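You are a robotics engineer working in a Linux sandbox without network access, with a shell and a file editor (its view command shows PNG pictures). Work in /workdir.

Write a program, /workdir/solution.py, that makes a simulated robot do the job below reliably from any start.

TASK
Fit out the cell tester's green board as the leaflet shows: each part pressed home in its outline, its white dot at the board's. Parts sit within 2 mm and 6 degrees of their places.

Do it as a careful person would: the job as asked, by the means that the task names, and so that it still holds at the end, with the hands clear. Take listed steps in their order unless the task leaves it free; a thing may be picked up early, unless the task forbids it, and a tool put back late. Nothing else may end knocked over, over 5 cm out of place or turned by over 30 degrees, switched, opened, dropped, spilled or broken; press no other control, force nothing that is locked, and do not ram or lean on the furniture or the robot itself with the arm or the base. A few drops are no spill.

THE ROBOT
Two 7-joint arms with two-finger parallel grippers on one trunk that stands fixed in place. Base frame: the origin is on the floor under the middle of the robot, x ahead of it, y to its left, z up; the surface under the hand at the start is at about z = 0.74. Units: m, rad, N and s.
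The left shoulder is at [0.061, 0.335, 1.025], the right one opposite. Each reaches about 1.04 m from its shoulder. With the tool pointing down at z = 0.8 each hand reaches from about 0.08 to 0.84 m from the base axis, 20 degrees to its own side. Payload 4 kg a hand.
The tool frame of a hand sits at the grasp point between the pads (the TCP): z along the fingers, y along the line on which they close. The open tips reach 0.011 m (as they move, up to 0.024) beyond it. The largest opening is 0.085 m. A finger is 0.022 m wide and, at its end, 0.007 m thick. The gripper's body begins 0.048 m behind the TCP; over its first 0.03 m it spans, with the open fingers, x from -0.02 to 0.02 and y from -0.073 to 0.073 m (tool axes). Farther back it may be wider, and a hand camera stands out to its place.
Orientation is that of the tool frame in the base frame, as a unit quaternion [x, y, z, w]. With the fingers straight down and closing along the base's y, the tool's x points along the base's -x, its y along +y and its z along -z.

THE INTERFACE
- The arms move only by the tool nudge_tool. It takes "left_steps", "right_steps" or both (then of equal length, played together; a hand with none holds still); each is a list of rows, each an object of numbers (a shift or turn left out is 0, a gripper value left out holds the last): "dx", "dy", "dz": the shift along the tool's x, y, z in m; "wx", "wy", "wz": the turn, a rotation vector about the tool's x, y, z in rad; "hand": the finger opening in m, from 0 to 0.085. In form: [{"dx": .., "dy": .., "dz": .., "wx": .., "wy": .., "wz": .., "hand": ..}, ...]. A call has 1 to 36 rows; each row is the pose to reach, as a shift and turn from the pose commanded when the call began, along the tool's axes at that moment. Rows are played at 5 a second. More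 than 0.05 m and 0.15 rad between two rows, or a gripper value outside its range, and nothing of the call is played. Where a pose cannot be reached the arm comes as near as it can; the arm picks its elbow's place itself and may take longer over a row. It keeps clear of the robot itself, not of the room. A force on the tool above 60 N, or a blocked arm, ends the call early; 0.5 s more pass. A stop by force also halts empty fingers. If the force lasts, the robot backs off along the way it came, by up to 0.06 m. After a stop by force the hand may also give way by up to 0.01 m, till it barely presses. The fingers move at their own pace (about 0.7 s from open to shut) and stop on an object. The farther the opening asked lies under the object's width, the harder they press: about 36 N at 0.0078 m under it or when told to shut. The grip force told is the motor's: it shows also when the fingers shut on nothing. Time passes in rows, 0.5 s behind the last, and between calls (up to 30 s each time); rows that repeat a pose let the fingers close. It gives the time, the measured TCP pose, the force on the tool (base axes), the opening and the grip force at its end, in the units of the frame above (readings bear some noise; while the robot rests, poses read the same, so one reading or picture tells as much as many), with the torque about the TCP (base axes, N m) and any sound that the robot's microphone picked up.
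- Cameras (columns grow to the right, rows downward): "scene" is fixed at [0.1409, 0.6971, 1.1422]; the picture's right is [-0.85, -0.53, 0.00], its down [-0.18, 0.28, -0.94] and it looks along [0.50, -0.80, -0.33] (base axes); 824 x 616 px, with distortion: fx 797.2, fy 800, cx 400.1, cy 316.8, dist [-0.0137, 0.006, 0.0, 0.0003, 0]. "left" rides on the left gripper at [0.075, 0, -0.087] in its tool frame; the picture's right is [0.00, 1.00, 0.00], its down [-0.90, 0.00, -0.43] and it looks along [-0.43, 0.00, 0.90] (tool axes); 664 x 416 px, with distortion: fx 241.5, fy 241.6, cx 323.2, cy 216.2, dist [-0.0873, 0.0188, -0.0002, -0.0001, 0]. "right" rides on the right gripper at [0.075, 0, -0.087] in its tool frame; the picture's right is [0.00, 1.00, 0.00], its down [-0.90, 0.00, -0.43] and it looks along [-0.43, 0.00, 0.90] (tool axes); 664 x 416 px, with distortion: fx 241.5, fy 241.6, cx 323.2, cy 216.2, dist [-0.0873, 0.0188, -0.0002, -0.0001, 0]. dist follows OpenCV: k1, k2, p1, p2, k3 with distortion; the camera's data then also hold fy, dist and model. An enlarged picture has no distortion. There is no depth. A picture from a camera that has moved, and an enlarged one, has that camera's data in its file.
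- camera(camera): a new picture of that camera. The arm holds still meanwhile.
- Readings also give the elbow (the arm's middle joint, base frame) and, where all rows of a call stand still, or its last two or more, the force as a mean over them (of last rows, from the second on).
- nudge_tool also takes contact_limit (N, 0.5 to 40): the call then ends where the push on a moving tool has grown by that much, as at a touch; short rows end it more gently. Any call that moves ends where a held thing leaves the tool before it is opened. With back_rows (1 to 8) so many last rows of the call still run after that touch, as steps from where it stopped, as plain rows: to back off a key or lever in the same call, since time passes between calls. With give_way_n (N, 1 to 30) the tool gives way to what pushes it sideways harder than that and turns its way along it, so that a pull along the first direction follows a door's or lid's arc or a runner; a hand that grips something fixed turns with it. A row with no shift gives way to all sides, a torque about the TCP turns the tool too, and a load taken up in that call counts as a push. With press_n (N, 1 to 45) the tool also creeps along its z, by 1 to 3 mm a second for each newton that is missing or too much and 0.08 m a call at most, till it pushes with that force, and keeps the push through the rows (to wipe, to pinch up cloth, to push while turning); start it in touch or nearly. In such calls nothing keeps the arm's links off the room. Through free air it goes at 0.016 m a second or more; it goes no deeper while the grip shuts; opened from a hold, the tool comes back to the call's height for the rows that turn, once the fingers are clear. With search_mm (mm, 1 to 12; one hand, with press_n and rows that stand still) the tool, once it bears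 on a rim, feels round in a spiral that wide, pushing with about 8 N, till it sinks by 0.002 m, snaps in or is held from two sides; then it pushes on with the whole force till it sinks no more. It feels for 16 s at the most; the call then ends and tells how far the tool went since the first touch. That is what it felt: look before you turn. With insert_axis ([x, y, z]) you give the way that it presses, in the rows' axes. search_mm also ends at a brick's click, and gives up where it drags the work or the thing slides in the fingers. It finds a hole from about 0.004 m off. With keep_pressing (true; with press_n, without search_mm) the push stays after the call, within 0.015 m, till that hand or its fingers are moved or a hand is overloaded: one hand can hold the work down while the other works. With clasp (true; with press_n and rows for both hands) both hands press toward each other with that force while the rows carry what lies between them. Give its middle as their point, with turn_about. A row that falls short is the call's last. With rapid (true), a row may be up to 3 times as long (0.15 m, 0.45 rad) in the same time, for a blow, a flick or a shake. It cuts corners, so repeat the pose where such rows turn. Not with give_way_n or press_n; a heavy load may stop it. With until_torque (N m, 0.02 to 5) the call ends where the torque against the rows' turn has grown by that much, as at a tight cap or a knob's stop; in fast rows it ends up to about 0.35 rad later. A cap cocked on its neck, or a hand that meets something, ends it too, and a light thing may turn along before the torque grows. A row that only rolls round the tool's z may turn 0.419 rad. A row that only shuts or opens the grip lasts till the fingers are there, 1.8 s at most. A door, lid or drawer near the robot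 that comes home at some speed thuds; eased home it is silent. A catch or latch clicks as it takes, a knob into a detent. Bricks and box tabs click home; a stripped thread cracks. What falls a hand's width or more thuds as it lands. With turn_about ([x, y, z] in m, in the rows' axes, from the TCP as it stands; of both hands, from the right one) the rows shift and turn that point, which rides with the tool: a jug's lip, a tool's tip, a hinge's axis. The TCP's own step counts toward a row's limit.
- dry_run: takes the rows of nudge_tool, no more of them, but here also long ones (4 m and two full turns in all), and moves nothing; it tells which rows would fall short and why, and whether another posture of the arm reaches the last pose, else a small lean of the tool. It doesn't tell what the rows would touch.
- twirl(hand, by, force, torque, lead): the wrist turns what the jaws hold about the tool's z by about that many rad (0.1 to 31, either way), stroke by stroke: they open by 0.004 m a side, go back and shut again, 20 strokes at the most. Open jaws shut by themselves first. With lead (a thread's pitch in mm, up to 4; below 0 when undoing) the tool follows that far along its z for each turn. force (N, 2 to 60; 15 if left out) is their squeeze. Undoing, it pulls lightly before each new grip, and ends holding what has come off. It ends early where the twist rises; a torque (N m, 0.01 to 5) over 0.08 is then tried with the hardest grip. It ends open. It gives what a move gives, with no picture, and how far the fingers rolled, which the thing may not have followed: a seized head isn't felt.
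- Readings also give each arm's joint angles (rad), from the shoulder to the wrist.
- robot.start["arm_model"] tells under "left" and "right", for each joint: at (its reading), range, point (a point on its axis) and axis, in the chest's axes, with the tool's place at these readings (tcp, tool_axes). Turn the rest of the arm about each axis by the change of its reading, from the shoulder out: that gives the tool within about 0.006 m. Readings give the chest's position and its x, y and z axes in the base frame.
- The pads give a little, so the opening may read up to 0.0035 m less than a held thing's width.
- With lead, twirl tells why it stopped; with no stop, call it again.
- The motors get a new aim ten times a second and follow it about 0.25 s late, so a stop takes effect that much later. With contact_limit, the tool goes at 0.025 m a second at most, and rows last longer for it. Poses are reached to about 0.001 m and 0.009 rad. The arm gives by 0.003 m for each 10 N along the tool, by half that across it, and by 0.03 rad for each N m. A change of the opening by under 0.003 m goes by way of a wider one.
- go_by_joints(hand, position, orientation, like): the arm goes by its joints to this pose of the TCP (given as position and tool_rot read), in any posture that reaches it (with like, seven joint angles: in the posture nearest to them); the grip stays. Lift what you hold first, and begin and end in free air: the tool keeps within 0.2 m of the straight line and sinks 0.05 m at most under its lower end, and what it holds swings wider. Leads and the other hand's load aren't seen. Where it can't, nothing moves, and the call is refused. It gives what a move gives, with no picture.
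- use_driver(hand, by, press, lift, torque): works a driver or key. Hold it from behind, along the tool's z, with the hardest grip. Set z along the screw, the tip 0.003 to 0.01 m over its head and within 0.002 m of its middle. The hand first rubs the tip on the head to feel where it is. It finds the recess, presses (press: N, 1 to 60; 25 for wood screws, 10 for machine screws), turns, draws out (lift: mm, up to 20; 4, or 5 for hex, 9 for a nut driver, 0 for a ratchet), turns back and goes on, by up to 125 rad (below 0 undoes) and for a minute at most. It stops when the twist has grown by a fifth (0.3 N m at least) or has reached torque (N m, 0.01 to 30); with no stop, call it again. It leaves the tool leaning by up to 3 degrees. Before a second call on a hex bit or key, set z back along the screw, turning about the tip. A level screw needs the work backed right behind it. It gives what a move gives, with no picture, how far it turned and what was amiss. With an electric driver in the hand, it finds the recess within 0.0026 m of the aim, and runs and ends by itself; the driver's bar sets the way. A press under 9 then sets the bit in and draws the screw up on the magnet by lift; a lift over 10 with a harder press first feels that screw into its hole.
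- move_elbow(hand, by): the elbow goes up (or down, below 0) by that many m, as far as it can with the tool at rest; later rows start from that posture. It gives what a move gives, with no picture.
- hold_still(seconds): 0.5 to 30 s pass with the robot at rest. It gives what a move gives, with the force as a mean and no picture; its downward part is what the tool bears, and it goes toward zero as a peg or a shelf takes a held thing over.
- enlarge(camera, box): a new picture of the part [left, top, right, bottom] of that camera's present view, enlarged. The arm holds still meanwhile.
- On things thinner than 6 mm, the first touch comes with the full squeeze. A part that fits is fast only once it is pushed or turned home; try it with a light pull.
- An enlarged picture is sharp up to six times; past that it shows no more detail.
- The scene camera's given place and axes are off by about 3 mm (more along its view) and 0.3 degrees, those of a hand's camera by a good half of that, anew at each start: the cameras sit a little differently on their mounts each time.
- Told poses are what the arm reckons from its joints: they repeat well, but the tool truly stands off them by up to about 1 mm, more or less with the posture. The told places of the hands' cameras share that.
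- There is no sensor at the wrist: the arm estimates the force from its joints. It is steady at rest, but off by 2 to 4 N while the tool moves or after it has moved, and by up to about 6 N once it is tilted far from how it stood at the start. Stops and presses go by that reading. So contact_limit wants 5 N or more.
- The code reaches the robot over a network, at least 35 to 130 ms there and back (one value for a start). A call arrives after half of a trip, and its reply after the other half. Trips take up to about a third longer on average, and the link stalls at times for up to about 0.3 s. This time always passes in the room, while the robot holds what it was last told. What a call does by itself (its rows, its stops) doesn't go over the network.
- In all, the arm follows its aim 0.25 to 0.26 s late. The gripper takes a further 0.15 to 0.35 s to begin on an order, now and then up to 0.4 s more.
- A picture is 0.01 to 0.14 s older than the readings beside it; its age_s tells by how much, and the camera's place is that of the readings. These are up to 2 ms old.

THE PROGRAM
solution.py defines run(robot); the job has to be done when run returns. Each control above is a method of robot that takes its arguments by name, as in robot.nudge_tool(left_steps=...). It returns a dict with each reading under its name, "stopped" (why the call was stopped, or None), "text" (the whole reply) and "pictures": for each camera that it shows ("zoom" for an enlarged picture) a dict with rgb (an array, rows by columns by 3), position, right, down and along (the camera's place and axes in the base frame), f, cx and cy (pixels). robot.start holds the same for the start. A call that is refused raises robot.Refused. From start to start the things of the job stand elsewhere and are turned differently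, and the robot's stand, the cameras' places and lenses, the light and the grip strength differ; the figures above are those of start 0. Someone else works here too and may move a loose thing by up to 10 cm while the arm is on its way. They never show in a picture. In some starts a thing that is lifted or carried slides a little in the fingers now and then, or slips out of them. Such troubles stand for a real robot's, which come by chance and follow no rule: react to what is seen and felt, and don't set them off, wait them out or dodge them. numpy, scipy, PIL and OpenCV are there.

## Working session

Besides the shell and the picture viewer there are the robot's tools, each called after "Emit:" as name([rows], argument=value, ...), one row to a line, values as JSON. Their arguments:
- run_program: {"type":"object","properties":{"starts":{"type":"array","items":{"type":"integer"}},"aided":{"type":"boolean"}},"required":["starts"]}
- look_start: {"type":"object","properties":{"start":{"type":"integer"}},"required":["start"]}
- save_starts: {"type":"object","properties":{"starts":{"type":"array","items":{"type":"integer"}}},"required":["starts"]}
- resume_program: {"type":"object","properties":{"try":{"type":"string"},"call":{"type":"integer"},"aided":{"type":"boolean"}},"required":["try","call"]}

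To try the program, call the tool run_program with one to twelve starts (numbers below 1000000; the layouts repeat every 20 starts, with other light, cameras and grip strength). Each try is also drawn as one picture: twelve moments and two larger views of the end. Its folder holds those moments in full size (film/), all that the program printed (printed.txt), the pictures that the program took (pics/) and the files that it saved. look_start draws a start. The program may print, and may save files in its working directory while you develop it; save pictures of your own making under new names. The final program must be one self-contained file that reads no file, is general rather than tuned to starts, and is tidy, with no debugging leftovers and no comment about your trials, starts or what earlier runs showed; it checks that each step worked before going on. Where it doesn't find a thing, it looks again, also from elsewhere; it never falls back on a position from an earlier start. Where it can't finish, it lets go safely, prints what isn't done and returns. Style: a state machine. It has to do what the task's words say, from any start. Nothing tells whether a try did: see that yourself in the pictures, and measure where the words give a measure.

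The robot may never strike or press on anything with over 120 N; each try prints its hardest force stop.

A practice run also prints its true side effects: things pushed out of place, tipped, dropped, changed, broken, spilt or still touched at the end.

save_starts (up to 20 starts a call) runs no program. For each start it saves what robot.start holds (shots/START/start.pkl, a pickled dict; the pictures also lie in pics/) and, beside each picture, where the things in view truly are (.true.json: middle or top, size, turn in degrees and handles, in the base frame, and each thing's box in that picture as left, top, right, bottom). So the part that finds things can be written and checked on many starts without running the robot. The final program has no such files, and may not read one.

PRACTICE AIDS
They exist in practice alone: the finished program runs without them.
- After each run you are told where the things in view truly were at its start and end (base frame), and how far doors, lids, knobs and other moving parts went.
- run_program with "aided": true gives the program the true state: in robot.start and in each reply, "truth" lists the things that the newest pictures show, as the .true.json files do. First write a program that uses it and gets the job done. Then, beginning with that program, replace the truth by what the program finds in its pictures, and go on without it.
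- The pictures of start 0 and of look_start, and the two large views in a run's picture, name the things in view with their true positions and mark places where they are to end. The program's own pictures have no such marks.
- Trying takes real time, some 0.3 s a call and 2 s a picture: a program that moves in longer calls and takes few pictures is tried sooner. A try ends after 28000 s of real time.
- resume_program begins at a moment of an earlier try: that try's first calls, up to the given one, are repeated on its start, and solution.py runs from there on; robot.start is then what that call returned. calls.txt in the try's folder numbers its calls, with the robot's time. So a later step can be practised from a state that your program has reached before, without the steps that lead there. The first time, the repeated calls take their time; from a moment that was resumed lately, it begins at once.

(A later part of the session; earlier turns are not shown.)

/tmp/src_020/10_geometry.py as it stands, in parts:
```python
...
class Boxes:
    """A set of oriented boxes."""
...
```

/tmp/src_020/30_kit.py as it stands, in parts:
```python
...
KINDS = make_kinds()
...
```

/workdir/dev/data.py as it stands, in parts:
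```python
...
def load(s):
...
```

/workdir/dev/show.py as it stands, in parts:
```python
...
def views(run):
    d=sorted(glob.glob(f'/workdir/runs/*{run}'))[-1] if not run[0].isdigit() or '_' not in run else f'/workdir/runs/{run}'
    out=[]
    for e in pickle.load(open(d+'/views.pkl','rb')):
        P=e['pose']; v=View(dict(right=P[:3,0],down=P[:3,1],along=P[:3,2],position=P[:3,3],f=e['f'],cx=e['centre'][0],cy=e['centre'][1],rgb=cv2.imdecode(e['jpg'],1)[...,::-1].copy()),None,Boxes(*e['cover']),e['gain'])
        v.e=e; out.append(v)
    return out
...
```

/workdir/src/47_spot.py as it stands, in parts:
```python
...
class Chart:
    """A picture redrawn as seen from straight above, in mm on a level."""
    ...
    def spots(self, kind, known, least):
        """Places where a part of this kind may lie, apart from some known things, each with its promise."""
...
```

Emit:
run_program(starts=[15,5,2,3,8,13], aided=true)

```text
start 15: the program ran to its end; ended at 1136 s after 823 calls; force stops 0; side effects: none; picture: runs/021_start15/film.png
truly, at the start (base frame, m): processor module middle [0.423, 0.061, 0.747], turned 106.0 degrees; relay middle [0.586, 0.306, 0.757], turned -36.0 degrees; charger card middle [0.618, 0.128, 0.763], turned -90.0 degrees; charger card middle [0.56, 0.266, 0.763], turned -90.0 degrees; terminal plug middle [0.709, 0.138, 0.746], turned 157.0 degrees; fuse middle [0.547, 0.181, 0.748], turned -91.0 degrees; buzzer middle [0.581, 0.217, 0.754], turned 70.0 degrees; display module middle [0.614, -0.238, 0.752], turned -105.0 degrees; radio module middle [0.7, -0.259, 0.746], turned 5.0 degrees; relay middle [0.553, -0.479, 0.751], turned -71.0 degrees; charger card middle [0.56, -0.274, 0.763], turned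 -90.0 degrees; charger card middle [0.56, -0.348, 0.763], turned -90.0 degrees; terminal plug middle [0.455, -0.102, 0.746], turned 157.0 degrees; knurled knob middle [0.441, -0.362, 0.748], turned 43.0 degrees; first module board middle [0.56, 0.2, 0.747], turned -90.0 degrees; green main board middle [0.6, -0.07, 0.759], turned -90.0 degrees
truly, at the end (base frame, m): processor module middle [0.423, 0.061, 0.747], turned 106.0 degrees; relay middle [0.586, 0.306, 0.757], turned -36.0 degrees; charger card middle [0.64, -0.109, 0.776], turned -91.0 degrees; charger card middle [0.646, -0.018, 0.778], turned -90.0 degrees; terminal plug middle [0.709, 0.138, 0.746], turned 157.0 degrees; fuse middle [0.547, 0.181, 0.748], turned -91.0 degrees; buzzer middle [0.581, 0.217, 0.754], turned 70.0 degrees; display module middle [0.594, -0.136, 0.771], turned -90.0 degrees; radio module middle [0.594, -0.07, 0.77], turned -90.0 degrees; relay middle [0.553, -0.479, 0.751], turned -71.0 degrees; charger card middle [0.646, -0.055, 0.778], turned 91.0 degrees; charger card middle [0.646, -0.094, 0.778], turned -90.0 degrees; terminal plug middle [0.455, -0.102, 0.746], turned 157.0 degrees; knurled knob middle [0.441, -0.362, 0.748], turned 43.0 degrees; second module board middle [0.56, -0.34, 0.747], turned -90.0 degrees; yellow lead middle [0.677, -0.532, 0.742]
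Trouble: dropped card
Trouble: the card is not seen in the hand
Trouble: dropped card
Trouble: dropped card
Not fitted: processor, card, relay, relay, plug, plug, knob, buzzer, fuse
done 5 t 1135.7

start 5: the program ran to its end; ended at 1809 s after 1213 calls; force stops 0; side effects: ct charger1 on the floor; picture: runs/021_start5/film.png
truly, at the start (base frame, m): processor module middle [0.552, 0.172, 0.747], turned 74.0 degrees; relay middle [0.619, 0.05, 0.751], turned -158.0 degrees; charger card middle [0.778, 0.091, 0.763], turned -92.0 degrees; charger card middle [0.724, 0.231, 0.763], turned -92.0 degrees; terminal plug middle [0.688, 0.165, 0.752], turned -58.0 degrees; fuse middle [0.609, -0.032, 0.743], turned 132.0 degrees; buzzer middle [0.654, 0.02, 0.748], turned 12.0 degrees; display module middle [0.559, -0.285, 0.746], turned 27.0 degrees; radio module middle [0.861, -0.365, 0.746], turned 78.0 degrees; relay middle [0.574, -0.397, 0.751], turned 62.0 degrees; charger card middle [0.724, -0.329, 0.763], turned -92.0 degrees; charger card middle [0.722, -0.403, 0.763], turned -92.0 degrees; terminal plug middle [0.635, -0.093, 0.746], turned 13.0 degrees; knurled knob middle [0.718, -0.365, 0.754], turned -89.0 degrees; first module board middle [0.722, 0.165, 0.747], turned -92.0 degrees
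truly, at the end (base frame, m): processor module middle [0.552, 0.172, 0.747], turned 74.0 degrees; relay middle [0.619, 0.05, 0.751], turned -158.0 degrees; charger card middle [0.796, -0.068, 0.778], turned -91.0 degrees; charger card middle [0.421, 0.076, 0.002], turned -167.0 degrees; terminal plug middle [0.688, 0.165, 0.752], turned -58.0 degrees; fuse middle [0.609, -0.032, 0.743], turned 132.0 degrees; buzzer middle [0.654, 0.02, 0.748], turned 12.0 degrees; display module middle [0.744, -0.186, 0.771], turned -90.0 degrees; radio module middle [0.744, -0.12, 0.77], turned -90.0 degrees; relay middle [0.574, -0.397, 0.751], turned 62.0 degrees; charger card middle [0.774, -0.098, 0.764], turned 5.0 degrees; charger card middle [0.722, -0.403, 0.763], turned -92.0 degrees; terminal plug middle [0.635, -0.093, 0.746], turned 13.0 degrees; knurled knob middle [0.718, -0.365, 0.754], turned -89.0 degrees; first module board middle [0.722, 0.165, 0.747], turned -92.0 degrees; second module board middle [0.722, -0.395, 0.747], turned -92.0 degrees
Trouble: dropped card
Trouble: the left arm was held up on its way
Trouble: dropped card
CRASH lution.py", line 1235, in rest
    self.link.call("hold_still", seconds=0.5)
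    ~~~~~~~~~~~~~~^^^^^^^^^^^^^^^^^^^^^^^^^^^
  File "solution.py", line 2656, in _lcall
    if _S['t']>_LIMIT: raise KeyboardInterrupt('time')
                       ^^^^^^^^^^^^^^^^^^^^^^^^^^^^^^^
KeyboardInterrupt: time

done 3 t 1808.6

start 2: the program ran to its end; ended at 1042 s after 749 calls; force stops 0; side effects: none; picture: runs/021_start2/film.png
truly, at the start (base frame, m): processor module middle [0.734, 0.279, 0.747], turned 58.0 degrees; relay middle [0.553, 0.012, 0.748], turned -21.0 degrees; charger card middle [0.668, 0.078, 0.763], turned -90.0 degrees; charger card middle [0.61, 0.216, 0.763], turned -90.0 degrees; terminal plug middle [0.463, 0.007, 0.746], turned 160.0 degrees; fuse middle [0.53, 0.136, 0.748], turned 14.0 degrees; buzzer middle [0.709, 0.222, 0.748], turned -86.0 degrees; display module middle [0.512, -0.373, 0.749], turned 98.0 degrees; radio module middle [0.487, -0.108, 0.746], turned 69.0 degrees; relay middle [0.629, -0.542, 0.751], turned -33.0 degrees; charger card middle [0.61, -0.324, 0.763], turned -90.0 degrees; charger card middle [0.61, -0.398, 0.763], turned -90.0 degrees; terminal plug middle [0.55, -0.253, 0.746], turned -74.0 degrees; knurled knob middle [0.677, -0.511, 0.751], turned -7.0 degrees; first module board middle [0.61, 0.15, 0.747], turned -90.0 degrees; second module board middle [0.61, -0.39, 0.747], turned -90.0 degrees
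truly, at the end (base frame, m): processor module middle [0.734, 0.279, 0.747], turned 58.0 degrees; relay middle [0.553, 0.012, 0.748], turned -21.0 degrees; charger card middle [0.669, -0.13, 0.764], turned 0.0 degrees; charger card middle [0.696, -0.067, 0.778], turned -90.0 degrees; terminal plug middle [0.463, 0.007, 0.746], turned 160.0 degrees; fuse middle [0.53, 0.136, 0.748], turned 14.0 degrees; buzzer middle [0.709, 0.222, 0.748], turned -86.0 degrees; display module middle [0.644, -0.186, 0.77], turned -89.0 degrees; radio module middle [0.644, -0.119, 0.77], turned -90.0 degrees; relay middle [0.629, -0.542, 0.751], turned -33.0 degrees; charger card middle [0.696, -0.105, 0.778], turned -90.0 degrees; charger card middle [0.696, -0.144, 0.778], turned -90.0 degrees; terminal plug middle [0.55, -0.253, 0.746], turned -74.0 degrees; knurled knob middle [0.677, -0.511, 0.751], turned -7.0 degrees; second module board middle [0.61, -0.39, 0.747], turned -90.0 degrees
Trouble: dropped card
Trouble: dropped card
Trouble: dropped card
Not fitted: processor, card, relay, relay, plug, plug, knob, buzzer, fuse
done 5 t 1041.5

start 3: the program ran to its end; ended at 889 s after 688 calls; force stops 0; side effects: none; picture: runs/021_start3/film.png
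truly, at the start (base frame, m): processor module middle [0.541, 0.286, 0.747], turned 7.0 degrees; relay middle [0.451, -0.19, 0.751], turned -14.0 degrees; charger card middle [0.65, 0.073, 0.763], turned -88.0 degrees; charger card middle [0.587, 0.209, 0.763], turned -88.0 degrees; terminal plug middle [0.529, -0.103, 0.746], turned -151.0 degrees; fuse middle [0.576, 0.102, 0.748], turned 175.0 degrees; buzzer middle [0.601, 0.255, 0.748], turned -10.0 degrees; display module middle [0.685, -0.355, 0.753], turned -117.0 degrees; radio module middle [0.516, -0.192, 0.746], turned -173.0 degrees; relay middle [0.745, -0.475, 0.751], turned -71.0 degrees; charger card middle [0.601, -0.333, 0.763], turned -92.0 degrees; charger card middle [0.598, -0.407, 0.763], turned -92.0 degrees; terminal plug middle [0.425, -0.136, 0.746], turned -38.0 degrees; knurled knob middle [0.631, -0.425, 0.754], turned 131.0 degrees; first module board middle [0.589, 0.143, 0.747], turned -88.0 degrees; green main board middle [0.65, -0.12, 0.759], turned -90.0 degrees
truly, at the end (base frame, m): processor module middle [0.541, 0.286, 0.747], turned 7.0 degrees; relay middle [0.451, -0.19, 0.751], turned -14.0 degrees; charger card middle [0.696, -0.106, 0.778], turned 90.0 degrees; charger card middle [0.696, -0.068, 0.778], turned -90.0 degrees; terminal plug middle [0.529, -0.103, 0.746], turned -151.0 degrees; fuse middle [0.576, 0.102, 0.748], turned 175.0 degrees; buzzer middle [0.601, 0.255, 0.748], turned -10.0 degrees; display module middle [0.644, -0.185, 0.771], turned -90.0 degrees; radio module middle [0.644, -0.119, 0.77], turned -90.0 degrees; relay middle [0.745, -0.475, 0.751], turned -71.0 degrees; charger card middle [0.696, -0.143, 0.778], turned 90.0 degrees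; charger card middle [0.598, -0.407, 0.763], turned -92.0 degrees; terminal plug middle [0.425, -0.136, 0.746], turned -38.0 degrees; knurled knob middle [0.631, -0.425, 0.754], turned 131.0 degrees; second module board middle [0.598, -0.399, 0.747], turned -92.0 degrees
Trouble: dropped card
Trouble: dropped card
Trouble: dropped card
Not fitted: processor, card, relay, relay, plug, plug, knob, buzzer, fuse
done 5 t 889.0

start 8: the program ran to its end; ended at 920 s after 686 calls; force stops 0; side effects: none; picture: runs/021_start8/film.png
truly, at the start (base frame, m): processor module middle [0.591, 0.209, 0.753], turned -139.0 degrees; relay middle [0.778, 0.221, 0.751], turned 94.0 degrees; charger card middle [0.684, 0.234, 0.763], turned -87.0 degrees; charger card middle [0.618, 0.368, 0.763], turned -87.0 degrees; terminal plug middle [0.602, 0.323, 0.752], turned -76.0 degrees; fuse middle [0.658, 0.45, 0.743], turned -160.0 degrees; buzzer middle [0.531, 0.145, 0.748], turned -140.0 degrees; display module middle [0.455, -0.085, 0.746], turned 26.0 degrees; radio module middle [0.617, -0.328, 0.752], turned 147.0 degrees; relay middle [0.595, -0.117, 0.748], turned 178.0 degrees; charger card middle [0.623, -0.191, 0.763], turned -87.0 degrees; charger card middle [0.627, -0.265, 0.763], turned -87.0 degrees; terminal plug middle [0.529, -0.04, 0.746], turned 165.0 degrees; knurled knob middle [0.521, -0.139, 0.749], turned -150.0 degrees; first module board middle [0.622, 0.302, 0.747], turned -87.0 degrees; green main board middle [0.65, 0.03, 0.759], turned -90.0 degrees
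truly, at the end (base frame, m): processor module middle [0.591, 0.209, 0.753], turned -139.0 degrees; relay middle [0.778, 0.221, 0.751], turned 94.0 degrees; charger card middle [0.696, 0.044, 0.778], turned -90.0 degrees; charger card middle [0.696, 0.083, 0.778], turned 90.0 degrees; terminal plug middle [0.602, 0.323, 0.752], turned -76.0 degrees; fuse middle [0.658, 0.45, 0.743], turned -160.0 degrees; buzzer middle [0.531, 0.145, 0.748], turned -140.0 degrees; display module middle [0.644, -0.036, 0.77], turned -90.0 degrees; radio module middle [0.644, 0.03, 0.77], turned -90.0 degrees; relay middle [0.595, -0.117, 0.748], turned 178.0 degrees; charger card middle [0.696, 0.006, 0.778], turned 89.0 degrees; charger card middle [0.627, -0.265, 0.763], turned -87.0 degrees; terminal plug middle [0.529, -0.04, 0.746], turned 165.0 degrees; knurled knob middle [0.521, -0.139, 0.749], turned -150.0 degrees; first module board middle [0.622, 0.302, 0.747], turned -87.0 degrees
Trouble: dropped card
Trouble: dropped card
Trouble: dropped card
Not fitted: processor, card, relay, relay, plug, plug, knob, buzzer, fuse
done 5 t 919.6

start 13: the program ran to its end; ended at 1108 s after 792 calls; force stops 0; side effects: none; picture: runs/021_start13/film.png
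truly, at the start (base frame, m): processor module middle [0.697, 0.323, 0.747], turned -59.0 degrees; relay middle [0.474, 0.286, 0.757], turned 4.0 degrees; charger card middle [0.618, 0.128, 0.763], turned -90.0 degrees; charger card middle [0.56, 0.266, 0.763], turned -90.0 degrees; terminal plug middle [0.482, -0.062, 0.746], turned 33.0 degrees; fuse middle [0.581, 0.317, 0.749], turned 161.0 degrees; buzzer middle [0.471, -0.138, 0.748], turned -138.0 degrees; display module middle [0.476, -0.357, 0.752], turned 180.0 degrees; radio module middle [0.414, -0.256, 0.746], turned 46.0 degrees; relay middle [0.685, -0.283, 0.751], turned 157.0 degrees; charger card middle [0.555, -0.257, 0.763], turned -90.0 degrees; charger card middle [0.555, -0.331, 0.763], turned -90.0 degrees; terminal plug middle [0.656, -0.481, 0.746], turned -109.0 degrees; knurled knob middle [0.465, -0.098, 0.748], turned 130.0 degrees; second module board middle [0.555, -0.323, 0.747], turned -90.0 degrees; yellow lead middle [0.677, -0.532, 0.742]
truly, at the end (base frame, m): processor module middle [0.697, 0.323, 0.747], turned -59.0 degrees; relay middle [0.474, 0.286, 0.757], turned 4.0 degrees; charger card middle [0.646, -0.018, 0.778], turned -90.0 degrees; charger card middle [0.612, 0.064, 0.753], turned -80.0 degrees; terminal plug middle [0.482, -0.062, 0.746], turned 33.0 degrees; fuse middle [0.581, 0.317, 0.749], turned 161.0 degrees; buzzer middle [0.471, -0.138, 0.748], turned -138.0 degrees; display module middle [0.594, -0.136, 0.77], turned -90.0 degrees; radio module middle [0.594, -0.069, 0.77], turned -90.0 degrees; relay middle [0.685, -0.283, 0.751], turned 157.0 degrees; charger card middle [0.646, -0.055, 0.778], turned -91.0 degrees; charger card middle [0.646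, -0.094, 0.778], turned -90.0 degrees; terminal plug middle [0.656, -0.481, 0.746], turned -109.0 degrees; knurled knob middle [0.465, -0.098, 0.748], turned 130.0 degrees; second module board middle [0.555, -0.323, 0.747], turned -90.0 degrees; yellow lead middle [0.677, -0.532, 0.742]
Trouble: dropped card
Trouble: dropped card
Trouble: dropped card
Not fitted: processor, card, relay, relay, plug, plug, knob, buzzer, fuse
done 5 t 1108.4
```

```bash
cd /workdir; python3 dev/sum.py 021 card 700 | cut -c1-720
```

```text
021_start13
card4 304+220: A lS0.1:x0 s.75 P I h.68 lS0.0:x1 !DROPPED REC SEARCH s.51 s.71 A lS0.1:x0 s.78 P I h.66 lS0.0:x1 AL h.62 E NOSNAP PR snap snap V -0.3
card5 523+299: A rS2.7:x15 s.73 P I h.72 rS2.7:x15 !DROPPED REC SEARCH s.78 s.74 s.68 s.55 s.73 s.72 s.69 A rH8.7:x60>x15 s.78 P I h.64 rH7.1:x60>x30 H h.70 I h.77 lS3.3:x31 AL h.83 E snap snap PR V 0.9
card6 822+279: A rS2.7:x0 s.73 P I h.70 rS2.5:x1 !DROPPED REC SEARCH s.71 s.73 s.73 s.57 s.72 s.74 s.74 s.70 s.63 s.64 A rS3.3:x15 s.71 P I h.69(4.8,2)f rS10.4:x17 AL h.66 E NOSNAP PR snap snap V -0.8 CHECK -0.4 -0.4 -0.6 -0.1 0.3 FINISH
021_start15
card4 321+183: A lS0.0:x0 s.66 P I h.69 lS0.0:x0 !DROPPED REC SEARCH s.82 A lC17.7:x90 s.72 P I !the card is not seen in the hand REC I h.46(0.9,5) plan none 0.5s ASIDE SD A lH9.2:x90>x0 s.77 lH12.4:x90>x0 s.80 P I h.73 lH6.0:x90>x0 H h.82 I h.68 rS1.0:x0 AL h.73 E NOSNAP PR snap snap V -0.5
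card5 504+245: A lS2.7:x15 s.73 P I h.72 lS3.8:x15 !DROPPED REC SEARCH s.68 s.60 s.71 s.69 A rS2.7:x15 s.82 P I h.70 rS3.4:x15 AL h.69 E NOSNAP PR snap snap V -0.7
card6 749+379: A rS2.8:x0 s.72 P I h.72 rS2.0:x1 !DROPPED REC SEARCH s.85 s.69 s.48 s.60 s.58 s.67 s.68 s.73 s.73 s.53 s.68 A rS13.2:push SHOVE s.71 SEARCH s.86 A rC14.6:x90 s.84 P I h.81 rR33.5:x90 SD A rH14.8:x90>x15 s.80 P I h.75 rH9.8:x90>x15 H h.75 I h.75 lS4.1:x15 AL h.67 E snap snap PR V 0.9 CHECK -0.3 0.9 -0.1 0.2 -0.3 FINISH
021_start2
card4 316+195: A lS0.5:x15 s.76 P I h.72 lS0.4:x16 !DROPPED REC SEARCH s.83 A rC16.5:r100 s.76 P I h.77 plan none 0.5s ASIDE SD A lH6.0:x90>x0 s.80 lH11.7:x90>x0 s.82 P I h.71 lH5.8:x90>x0 H h.73 I h.68f rS0.5:x2 AL h.73 h.74 E NOSNAP PR snap snap V -0.3
card5 511+247: A lS3.0:x15 s.78 P I h.74 lS2.5:x15 !DROPPED REC SEARCH s.73 s.64 s.74 s.71 A rS2.8:x0 s.79 P I h.68 rS1.9:x1 AL h.72 E NOSNAP PR snap snap V 0.1
card6 758+276: A rS2.7:x0 s.78 P I h.75 rS2.8:x0 !DROPPED REC SEARCH s.82 s.72 s.47 s.59 s.72 s.74 s.71 s.73 s.72 A lS6.6:x45 s.79 P I h.85 lS5.0:x45 AL h.70 E NOSNAP PR V -0.7 CHECK 0.1 0.2 -0.2 0.3 0.4 FINISH
021_start3
card4 290+194: A lS0.5:x15 s.79 P I h.74 lS0.3:x14 !DROPPED REC SEARCH s.81 A rC14.0:x92 s.82 rC13.7:x91 s.82 P I h.75 plan none 0.4s ASIDE SD A rH9.3:x90>x15 s.81 P I h.74 rH5.6:x90>x15 H h.76 I h.75 lS1.9:x15 AL h.70 E snap snap PR V -0.5
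card5 484+180: A lS2.9:x15 s.80 P I h.74 lS2.6:x15 !DROPPED REC SEARCH s.80 A rC13.5:x93 s.80 rC13.9:x90 s.81 P I h.70 plan none 0.3s ASIDE SD A rH11.5:x90>x15 s.81 P I h.75 rH8.0:x90>x15 H h.77 I h.76 lS2.7:x15 AL h.77f h.70 E NOSNAP PR snap snap V -0.9
card6 664+218: A rS2.7:x0 s.73 P I h.71 rS2.9:x0 !DROPPED REC SEARCH s.84 A rH12.5:x120>x30 s.84 lH16.4:x120>x15 s.87 rC13.9:x90 s.77 P I h.78 rR34.9:x90 SD A lH15.1:x90>x0 s.74 lH16.6:x90>y0 s.72 lH13.9:x90>x0 s.70 P I h.80 lH8.5:x90>x0 H h.79 I h.71 rS2.3:x0 AL h.77 E snap snap PR V -0.3 CHECK 0.1 0.7 -0.6 -0.7 -0.8 FINISH
021_start5
card4 340+328: A rS5.4:x45 s.71 P I h.89(0.5,3)f rS4.3:x48 !DROPPED REC SEARCH s.74 A rC16.6:x83 s.84 rC15.2:x81 s.83 P I h.75 plan none 0.6s ASIDE SD A lH11.5:x90>x15 s.79 P I h.75 lH6.3:x90>x15 H thud, thud, thud !the left arm was held up on its way REC SEARCH s.55 s.71 A rS1.9:x30 s.85 P I h.82 rS1.4:x30 AL h.79(2.6,1)f I h.82 rS1.3:x29 AL h.80 E NOSNAP PR snap snap V -0.9
card5 669+1076: A rS3.8:x15 s.68 P I h.75 rS5.0:x16 !DROPPED REC SEARCH s.84 s.67 s.47 s.73 s.66 s.66 s.72 A rS28.0:push SHOVE s.81 SEARCH s.88 s.65 s.64 s.73 s.66 s.58 s.70 A rS30.2:push SHOVE s.70 SEARCH s.80 s.63 s.50 s.73 s.67 s.67 s.72 A plan none 0.8s SEARCH s.76 s.65 s.63 s.71 s.67 s.61 s.72 A plan none 0.9s SEARCH s.75 s.67 s.60 s.71 s.66 s.67 s.75 A plan none 0.9s SEARCH s.75 s.67 s.60 s.71 s.66 s.62 s.73 A plan none 0.8s SEARCH s.76
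021_start8
card4 302+154: A lS0.0:x0 s.76 P I h.69 lS0.0:x1 !DROPPED REC SEARCH s.83 A lH8.1:x75>x15 s.85 P I h.76 lH5.1:x75>x15 H h.81 I h.70 rS1.1:x16 AL h.72 h.71 E snap snap PR V 1.1
card5 456+278: A lS2.8:x0 s.78 P I h.73 lS2.8:x1 !DROPPED REC SEARCH s.70 s.74 s.72 s.73 s.47 s.73 A rH7.0:y90>x0 s.74 P I h.71 rH7.2:y90>x0 H h.74 I h.70 lS2.9:x0 AL h.77 E snap snap PR V 0.4
card6 735+178: A rS2.7:x15 s.73 P I h.73 rS3.0:x15 !DROPPED REC SEARCH s.80 A rH17.6:x135>y0 s.69 P I h.73 rH10.1:x135>y0 H h.71 I h.61 lS4.4:y0 AL h.67 h.61 h.65 E NOSNAP PR snap snap V -0.8 CHECK -0.2 -0.6 0.1 0.1 1.1 FINISH
```

```bash
cd /workdir; for s in 13 15 2 8 5; do echo == $s; awk '/DROPPED/{f=1;print} /PICK/{f=0} f&&/sight|APPROACH|board \[/' runs/021_start$s/log.txt | sed 's/#[0-9]* *//; s/sight card//; s/\.[0-9]\b//g; s/ [0-9]*s$//; s/board .*/survey/' | tr -s ' ' | cut -c1-70 | awk '!/c 0.0[0-9]/' | head -22; done; grep -B12 -A2 "held up" runs/021_start5/log.txt | cut -c1-220
```

```text
== 13
 338 !!! Trouble DROPPED
 372 survey
 405 v58 ev -2 e 0.51 c 0.19 at [561 262 763] tilt 0 0.3s
 431 survey
 464 APPROACH card4
 472 v72 ev 202 e 0.78 c 0.94 at [617 127 762] tilt 0 0.5s
 558 !!! Trouble DROPPED
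 569 v81 ev 371 e 0.78 c 0.97 at [632 -52 767] tilt 69 2.6s
 610 survey
 681 survey
 726 APPROACH card5
 737 v112 ev 281 e 0.78 c 0.91 at [632 -53 767] tilt 70 1.2s
 862 !!! Trouble DROPPED
 903 survey
 979 survey
1025 v156 ev 68 e 0.63 c 0.66 at [646 -99 779] tilt 37 2.1s
1034 v157 ev 60 e 0.64 c 0.61 at [645 -101 782] tilt 34 1.6s
1034 APPROACH card6
1043 v158 ev 192 e 0.71 c 0.74 at [646 -101 781] tilt 34 2.2s
== 15
 359 !!! Trouble DROPPED
 369 v45 ev 379 e 0.82 c 0.93 at [625 -34 763] tilt 100 1.9s
 369 APPROACH card4
 374 v46 ev 340 e 0.72 c 0.94 at [624 -34 762] tilt 91 1.1s
 540 !!! Trouble DROPPED
 580 survey
 618 v75 ev -9 e 0.60 c 0.11 at [559 265 763] tilt 3 0.4s
 642 survey
 681 APPROACH card5
 688 v90 ev 277 e 0.82 c 0.95 at [558 -273 761] tilt 2 0.6s
 784 !!! Trouble DROPPED
 794 v99 ev 385 e 0.85 c 0.93 at [617 -90 761] tilt 100 1.3s
 830 survey
 868 v113 ev -8 e 0.48 c 0.19 at [561 262 763] tilt 0 0.4s
 901 survey
 952 v132 ev 27 e 0.53 c 0.80 at [644 -95 769] tilt 178 1.5s
 960 v133 ev 62 e 0.68 c 0.52 at [639 -108 777] tilt 180 3.4s
 960 APPROACH card6
 970 v134 ev 345 e 0.71 c 0.94 at [616 -91 761] tilt 92 1.9s
 990 v136 ev 380 e 0.86 c 0.88 at [618 -102 761] tilt 100 1.0s
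 990 APPROACH card6
1001 v137 ev 412 e 0.84 c 0.95 at [618 -102 764] tilt 91 1.4s
== 2
 356 !!! Trouble DROPPED
 368 v44 ev 309 e 0.83 c 0.82 at [654 -91 772] tilt 100 2.0s
 368 APPROACH card4
 382 v45 ev 350 e 0.76 c 0.93 at [653 -92 773] tilt 98 1.0s
 553 !!! Trouble DROPPED
 604 survey
 643 v75 ev -6 e 0.64 c 0.12 at [608 214 763] tilt 3 0.3s
 669 survey
 707 APPROACH card5
 715 v90 ev 220 e 0.79 c 0.96 at [610 -323 763] tilt 1 0.7s
 790 !!! Trouble DROPPED
 802 v99 ev 378 e 0.82 c 0.92 at [694 -181 771] tilt 94 1.1s
 838 survey
 876 v113 ev -10 e 0.47 c 0.21 at [611 214 763] tilt 0 0.3s
 907 survey
 955 APPROACH card6
 967 v132 ev 386 e 0.79 c 0.97 at [694 -181 771] tilt 89 1.3s
== 8
 338 !!! Trouble DROPPED
 350 v48 ev 375 e 0.83 c 0.95 at [684 54 768] tilt 67 2.1s
 350 APPROACH card4
 356 v49 ev 356 e 0.85 c 0.95 at [684 55 768] tilt 66 1.1s
 491 !!! Trouble DROPPED
 530 survey
 597 survey
 644 v91 ev 3 e 0.47 c 0.44 at [665 -11 769] tilt 3 1.8s
 649 v92 ev 80 e 0.73 c 0.48 at [666 -7 775] tilt 90 1.3s
 649 APPROACH card5
 658 v93 ev 80 e 0.74 c 0.77 at [666 -8 770] tilt 82 1.8s
 774 !!! Trouble DROPPED
 785 v105 ev 325 e 0.80 c 0.95 at [703 13 769] tilt 116 1.3s
 785 APPROACH card6
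 792 v106 ev 179 e 0.69 c 0.91 at [703 12 769] tilt 115 1.7s
== 5
 374 !!! Trouble DROPPED
 386 v45 ev 380 e 0.74 c 0.97 at [777 -56 761] tilt 93 1.9s
 386 APPROACH card4
 397 v46 ev 404 e 0.84 c 0.93 at [775 -57 764] tilt 91 1.1s
 402 v47 ev 405 e 0.83 c 0.94 at [775 -57 764] tilt 90 1.2s
 702 !!! Trouble DROPPED
 715 v89 ev 343 e 0.84 c 0.85 at [779 -79 762] tilt 93 1.2s
 751 survey
 790 v103 ev -10 e 0.47 c 0.20 at [725 231 763] tilt 4 0.4s
 829 survey
 871 APPROACH card5
 883 v120 ev 383 e 0.81 c 0.97 at [780 -79 764] tilt 91 1.2s
 903 v122 ev 325 e 0.88 c 0.78 at [777 -88 762] tilt 97 1.1s
 940 survey
 979 v136 ev 1 e 0.64 c 0.10 at [723 230 764] tilt 3 0.3s
1015 survey
1054 v151 ev -11 e 0.58 c 0.12 at [724 230 762] tilt 1 0.4s
1057 APPROACH card5
1069 v153 ev 325 e 0.70 c 0.96 at [778 -88 762] tilt 92 1.2s
1093 v155 ev 379 e 0.80 c 0.94 at [774 -98 763] tilt 91 1.1s
1133 survey
1167 v168 ev 4 e 0.63 c 0.10 at [777 91 764] tilt 3 0.4s
 451.0 #320     v49 sight card ev 376 e 0.79 c 0.96 at [579.7 -118.9 742.8] tilt 91 1.0s
 451.0 #320     now True [580.0 -118.9 743.2] tilt 91 0.79
 451.0 #320 PICK card4
 454.0 #322     settle [0.2 0.5 -0.4] -> [0.4 0.4 -0.2] 0.1deg 1 calls
 455.8 #323     nudge l {'contact_limit': 9.0} pos [586.6 -119.5 765.3] F [-0.5 -0.2 0.8] w 40.5  
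 457.9 #325     settle [-0.3 -0.4 -0.4] -> [-0.1 -0.5 0.0] 0.1deg 2 calls
 459.6 #326     nudge l {'contact_limit': 6.0} pos [586.7 -119.5 762.6] F [-0.4 0.1 1.6] w 40.5  
 464.1 #329 INSPECT card4
 466.2 #332     v50 hold d [-0.3 -0.0 0.1] [0.1 0.5 0.0] e 0.75 c 0.32  
 466.2 #332     plan l Handover 6.3 x90@[-0 3 -0] > x15@[0 8 17] 0.6s
 466.2 #332 HAND_OVER card4
 471.4 #334     nudge l {} pos [564.9 67.0 849.2] F [0.3 1.5 -0.4] w 0.0 stopped in row 18 (left hand): the held thing left the tool; the commanded pose is now the measured one heard: thud, thud, thud
 473.5 #336 !!! Trouble the left arm was held up on its way
 473.5 #336 RECOVER card4
 476.1 #339 SEARCH card4
```

```bash
cd /workdir/dev; python3 - <<'E'
import pickle
for s,t in((2,553),(15,540),(13,338),(8,491)):
    V=pickle.load(open(f'../runs/021_start{s}/views.pkl','rb')); print(s,[n for n,e in enumerate(V) if e['t']>t][0])
E
python3 show.py 021_start2 61 021_start15 61 021_start13 44 021_start8 64 -n; ls ../shots/5/ ../shots/5/pics
```

```text
2 61
15 61
13 45
8 62
../shots/5/:
pics
start.pkl

../shots/5/pics:
000_left.json
000_left.png
000_left.true.json
000_right.json
000_right.png
000_right.true.json
000_scene.json
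000_scene.png
000_scene.true.json
```

```bash
cd /workdir/dev; python3 show.py 021_start2 61 021_start15 61 021_start13 45 021_start8 62 -n
```

```text
(no output)
```

View /workdir/v/s.png

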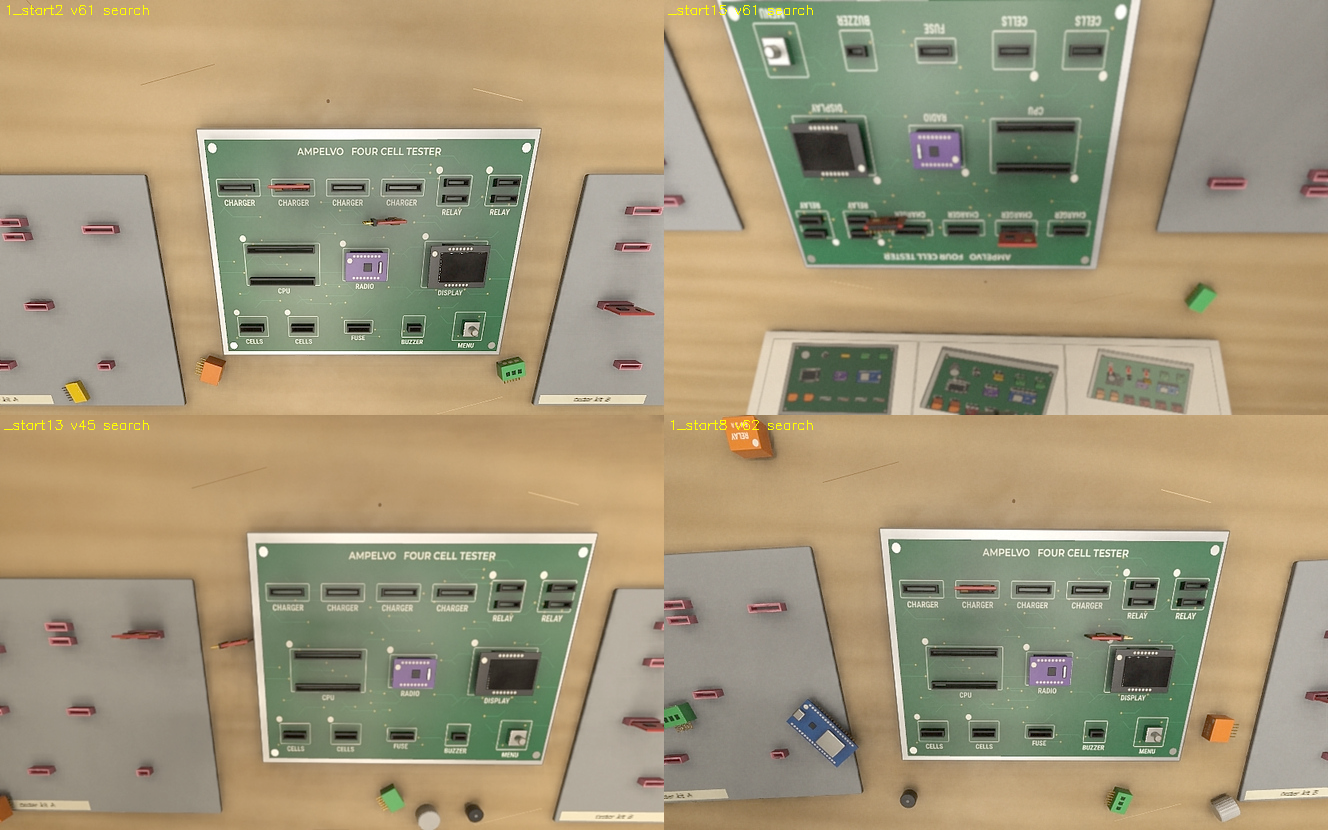

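View /workdir/shots/5/pics/000_scene.png

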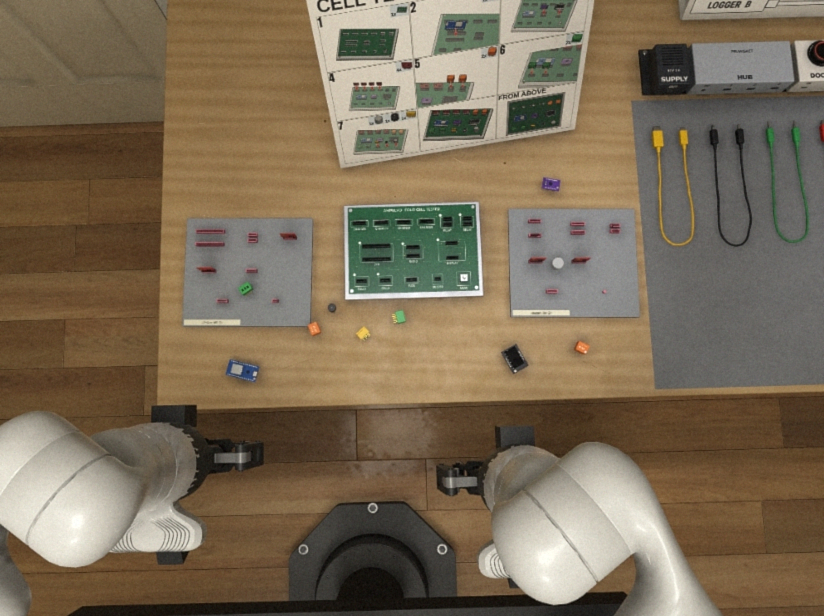

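```bash
cd /workdir/dev; cat > /tmp/q.py <<'E'
import sys; sys.path.insert(0,'/workdir/dev')
from show import *
k=KINDS['card']
for run,n0,true in (('021_start2',61,(0.669,-0.13)),('021_start15',61,(0.64,-0.109)),('021_start13',45,(0.612,0.064)),('021_start8',62,(0.666,-0.008))):
    V=views(run); out=[]
    for v in V[n0:n0+13]:
        sp=Chart(v,0.768).spots(k,Boxes(),0.01); sp.sort(key=lambda s:-s[0])
        t=[(round(float(p),2),i) for i,(p,q) in enumerate(sp) if np.linalg.norm(q[:2]-true)<0.02]
        out.append(f"{t[0] if t else '-'}/{sum(p>0.03 for p,_ in sp)}")
        if v is V[n0]: print([(round(float(p),2),(q[:2]*1e3).round().tolist()) for p,q in sp[:7]])
    print(run,' '.join(out))
E
python3 /tmp/q.py; grep -n '"red"\|"pink"' ../src/40_view.py; sed -n '/def likeness/,/^    def /p' ../src/40_view.py
```

```text
[(0.22, [610.0, -320.0]), (0.09, [696.0, -65.0]), (0.05, [673.0, -136.0]), (0.03, [614.0, 131.0]), (0.02, [668.0, 69.0]), (0.02, [565.0, 90.0]), (0.02, [667.0, 131.0])]
021_start2 (0.05, 2)/4 (0.07, 1)/2 (0.07, 1)/2 -/3 -/4 -/0 -/0 (0.07, 1)/2 (0.06, 2)/3 -/2 -/2 -/1 -/1
[(0.2, [653.0, -18.0]), (0.03, [643.0, -111.0])]
021_start15 (0.03, 1)/2 (0.02, 1)/1 (0.02, 3)/3 -/0 -/0 -/0 -/0 (0.02, 1)/1 (0.02, 3)/3 -/2 -/2 -/1 -/1
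[(0.17, [557.0, -251.0]), (0.14, [619.0, 126.0]), (0.06, [614.0, 59.0]), (0.04, [516.0, 228.0]), (0.03, [516.0, 141.0]), (0.02, [565.0, 182.0]), (0.02, [619.0, 182.0])]
021_start13 (0.06, 2)/5 (0.03, 0)/1 (0.03, 2)/3 (0.06, 1)/4 (0.07, 1)/6 -/0 -/0 -/0 -/2 -/2 -/2 -/1 -/1
[(0.08, [697.0, 84.0]), (0.07, [666.0, -9.0]), (0.04, [575.0, 325.0]), (0.02, [579.0, 239.0])]
021_start8 (0.07, 1)/3 (0.07, 1)/2 (0.07, 2)/3 -/1 -/3 -/0 -/0 (0.09, 1)/2 (0.09, 2)/3 -/2 -/2 -/1 -/1
4:PAINTS = {"red": (3, 7, 0.42), "orange": (21, 7.5, 0.5), "yellow": (47, 9, 0.62), "green": (108, 28, 0.27),
5:          "board": (135, 30, 0.22), "blue": (218, 16, 0.28), "purple": (266, 18, 0.2), "pink": (351, 8, 0.25)}
    def likeness(self, colour):
        """For each pixel, how much it looks like a colour (0 to 1)."""
        smooth = cv2.GaussianBlur(self.rgb.astype(np.float32), (0, 0), 0.8)
        if colour == "orange":
            smooth[..., 0] *= 1 + 0.15 * ramp(smooth[..., 0], 246, 5)
        hue, saturation, value = cv2.split(cv2.cvtColor(smooth * np.float32(self.gain), cv2.COLOR_RGB2HSV))
        if colour in PAINTS:
            middle, tolerance, least = PAINTS[colour]
            found = ramp(-abs((hue - middle + 180) % 360 - 180), -tolerance, 3)
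            found = found * ramp(saturation, least, 0.07) * ramp(value, 22, 8)
        elif colour == "black":
            found = ramp(-value / np.percentile(value[::4, ::4], 70), -0.52, 0.15) * ramp(-saturation * value, -30, 10)
        elif colour == "white":
            found = ramp(value / np.percentile(value[::4, ::4], 50), 0.75, 0.2) * ramp(-saturation, -0.33, 0.1)
        elif colour in ("grey", "metal"):
            found = ramp(-saturation, -0.36, 0.1)
        else:
            found = ramp(-abs(hue - 40), -22, 6) * ramp(saturation * value, 14, 6)
        return found.astype(np.float32)


def sample(image, pixels):
    grid = np.asarray(pixels, np.float32)
    flat = grid.ndim == 2
    found = cv2.remap(image, grid[:, None] if flat else grid, None, cv2.INTER_LINEAR, borderMode=cv2.BORDER_REPLICATE)
    return found[:, 0] if flat else found


def match_edges(shape, pose, view, reach, others=None):
    """Looks across each visible edge of the model for an edge in the picture.

    Gives the model's rows, their places, the directions in which the picture measures them,
    how far off the found edges lie in those directions, and how clear they are (0 to 1).
    """
    rows, points, across, _ = shape.outline(apply(inverse(pose), view.eye))
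    points, across = apply(pose, points), across @ pose[:3, :3].T
    pixels, depth = view.project(points)
    kept = view.inside(pixels) & ((shape.edges[rows, 15] == 0) | (reach < 1.1 * MM))
    kept[kept] = ~(view.cover if others is None else view.cover + others).hide(points[kept], view.eye)
    rows, points, across, pixels, depth = (a[kept] for a in (rows, points, across, pixels, depth))
    if not len(rows):
        return rows, points, points, depth, depth
    tangent = unit(view.project(points + 1e-4 * shape.edges[rows, 3:6] @ pose[:3, :3].T)[0] - pixels)
    normal = tangent[:, ::-1] * (1, -1)
    normal *= np.sign(((view.project(points + 1e-4 * across)[0] - pixels) * normal).sum(1))[:, None]

    size = depth / view.f
    span = max(2.5, reach / np.median(size))
    steps = np.linspace(-span, span, 2 * min(12, math.ceil(span / 0.7)) + 1)
    by_column, by_row, level = view.slopes(1.0 if span < 10 else 2.0)
    grid = pixels[:, None] + steps[:, None] * normal[:, None]
    du, dv = sample(by_column, grid), sample(by_row, grid)
    slope = du * normal[:, None, :1] + dv * normal[:, None, 1:]
    aslant = np.linalg.norm(du * tangent[:, None, :1] + dv * tangent[:, None, 1:], axis=2)
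    contrast = shape.edges[rows, 14:15]
    height = np.where(contrast != 0, np.maximum(-contrast * slope.sum(2), 0) / math.sqrt(3), np.linalg.norm(slope, axis=2))
    line = contrast[:, 0] == LINE
    height[line] = np.maximum(-np.gradient(slope[line].sum(2), steps, axis=1), 0)
    strength = np.maximum(height - aslant, 0) / sample(level, grid)
    clarity = strength ** 2 / (strength ** 2 + 0.035 ** 2)
    peak = np.zeros(height.shape, bool)
    peak[:, 1:-1] = (height[:, 1:-1] > height[:, :-2]) & (height[:, 1:-1] >= height[:, 2:])
    merit = peak * clarity * np.exp(-(steps / span) ** 2)
    n, k = np.arange(len(rows)), np.clip(merit.argmax(1), 1, len(steps) - 2)
    before, top, after = height[n, k - 1], height[n, k], height[n, k + 1]
    fine = np.clip(0.5 * (after - before) / np.maximum(2 * top - before - after, 1e-6), -0.5, 0.5)
    offset = (steps[k] + fine * (steps[1] - steps[0])) * size
    flat = (pixels - view.centre) / view.f
    direction = np.column_stack([normal, -(normal * flat).sum(1)]) @ view.pose[:3, :3].T
    return rows, points, direction, offset, (peak * clarity)[n, k]


def stiffness(shift, tilt, axes=None):
    """How firmly a prior holds a pose, from its spreads along and about the given axes."""
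    axes = np.eye(3) if axes is None else axes
    matrix = np.zeros((6, 6))
    for k, spread in ((0, shift), (3, tilt)):
        matrix[k:k + 3, k:k + 3] = axes @ np.diag(1 / (np.ones(3) * spread) ** 2) @ axes.T
    return matrix


EDGE_SPREAD = 0.25 * MM
FREE = stiffness(0.01, 0.3)


def fit(shape, pose, views, reaches=(2.5, 1.5, 1.0, 0.6, 0.4), hold=FREE, prior=None, others=None, about=None):
    """Moves a model till its edges lie on those of the pictures; hold ties it to the prior pose."""
    prior = pose if prior is None else prior
    pivot = np.zeros(3) if about is None else apply(inverse(pose), about)
    for reach in reaches:
        found = [match_edges(shape, pose, view, reach * MM, others) for view in views]
        _, points, direction, offset, clarity = (np.concatenate(column) for column in zip(*found))
        centre = apply(pose, pivot)
        jacobian = np.hstack([direction, np.cross(points - centre, direction)])
        pull = np.concatenate([apply(prior, pivot) - centre, turn_vector(prior[:3, :3] @ pose[:3, :3].T)])
        step = np.zeros(6)
        for scale in (0.6, 0.4, 0.25, 0.2):
            weight = clarity / (1 + ((offset - jacobian @ step) / (scale * reach * MM)) ** 2) / EDGE_SPREAD ** 2
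            step = np.linalg.solve(jacobian.T @ (weight[:, None] * jacobian) + hold,
                                   jacobian.T @ (weight * offset) + hold @ pull)
        pose = shifted(turned(pose, step[3:], centre), step[:3])
    return pose


def crowding(places, size):
    """For each point of a plane, how many share its square of this size."""
    _, square, counts = np.unique(np.round(places / size) @ (1, 1j), return_inverse=True, return_counts=True)
    return counts[square]


def agreement(shape, pose, view, others=None):
    """For each visible edge point, its row, the length of edge that it stands for in mm, and how well
    an edge of the picture lies on it (0 to 1)."""
    rows, points, _, offset, clarity = match_edges(shape, pose, view, 0.5 * MM, others)
    size = view.project(pose[:3, 3])[1] / view.f
    lengths = shape.step / crowding(view.project(points)[0] * size, shape.step * MM)
    return rows, lengths, clarity * np.exp(-0.5 * (offset / math.hypot(0.2 * MM, 0.7 * size)) ** 2)
```

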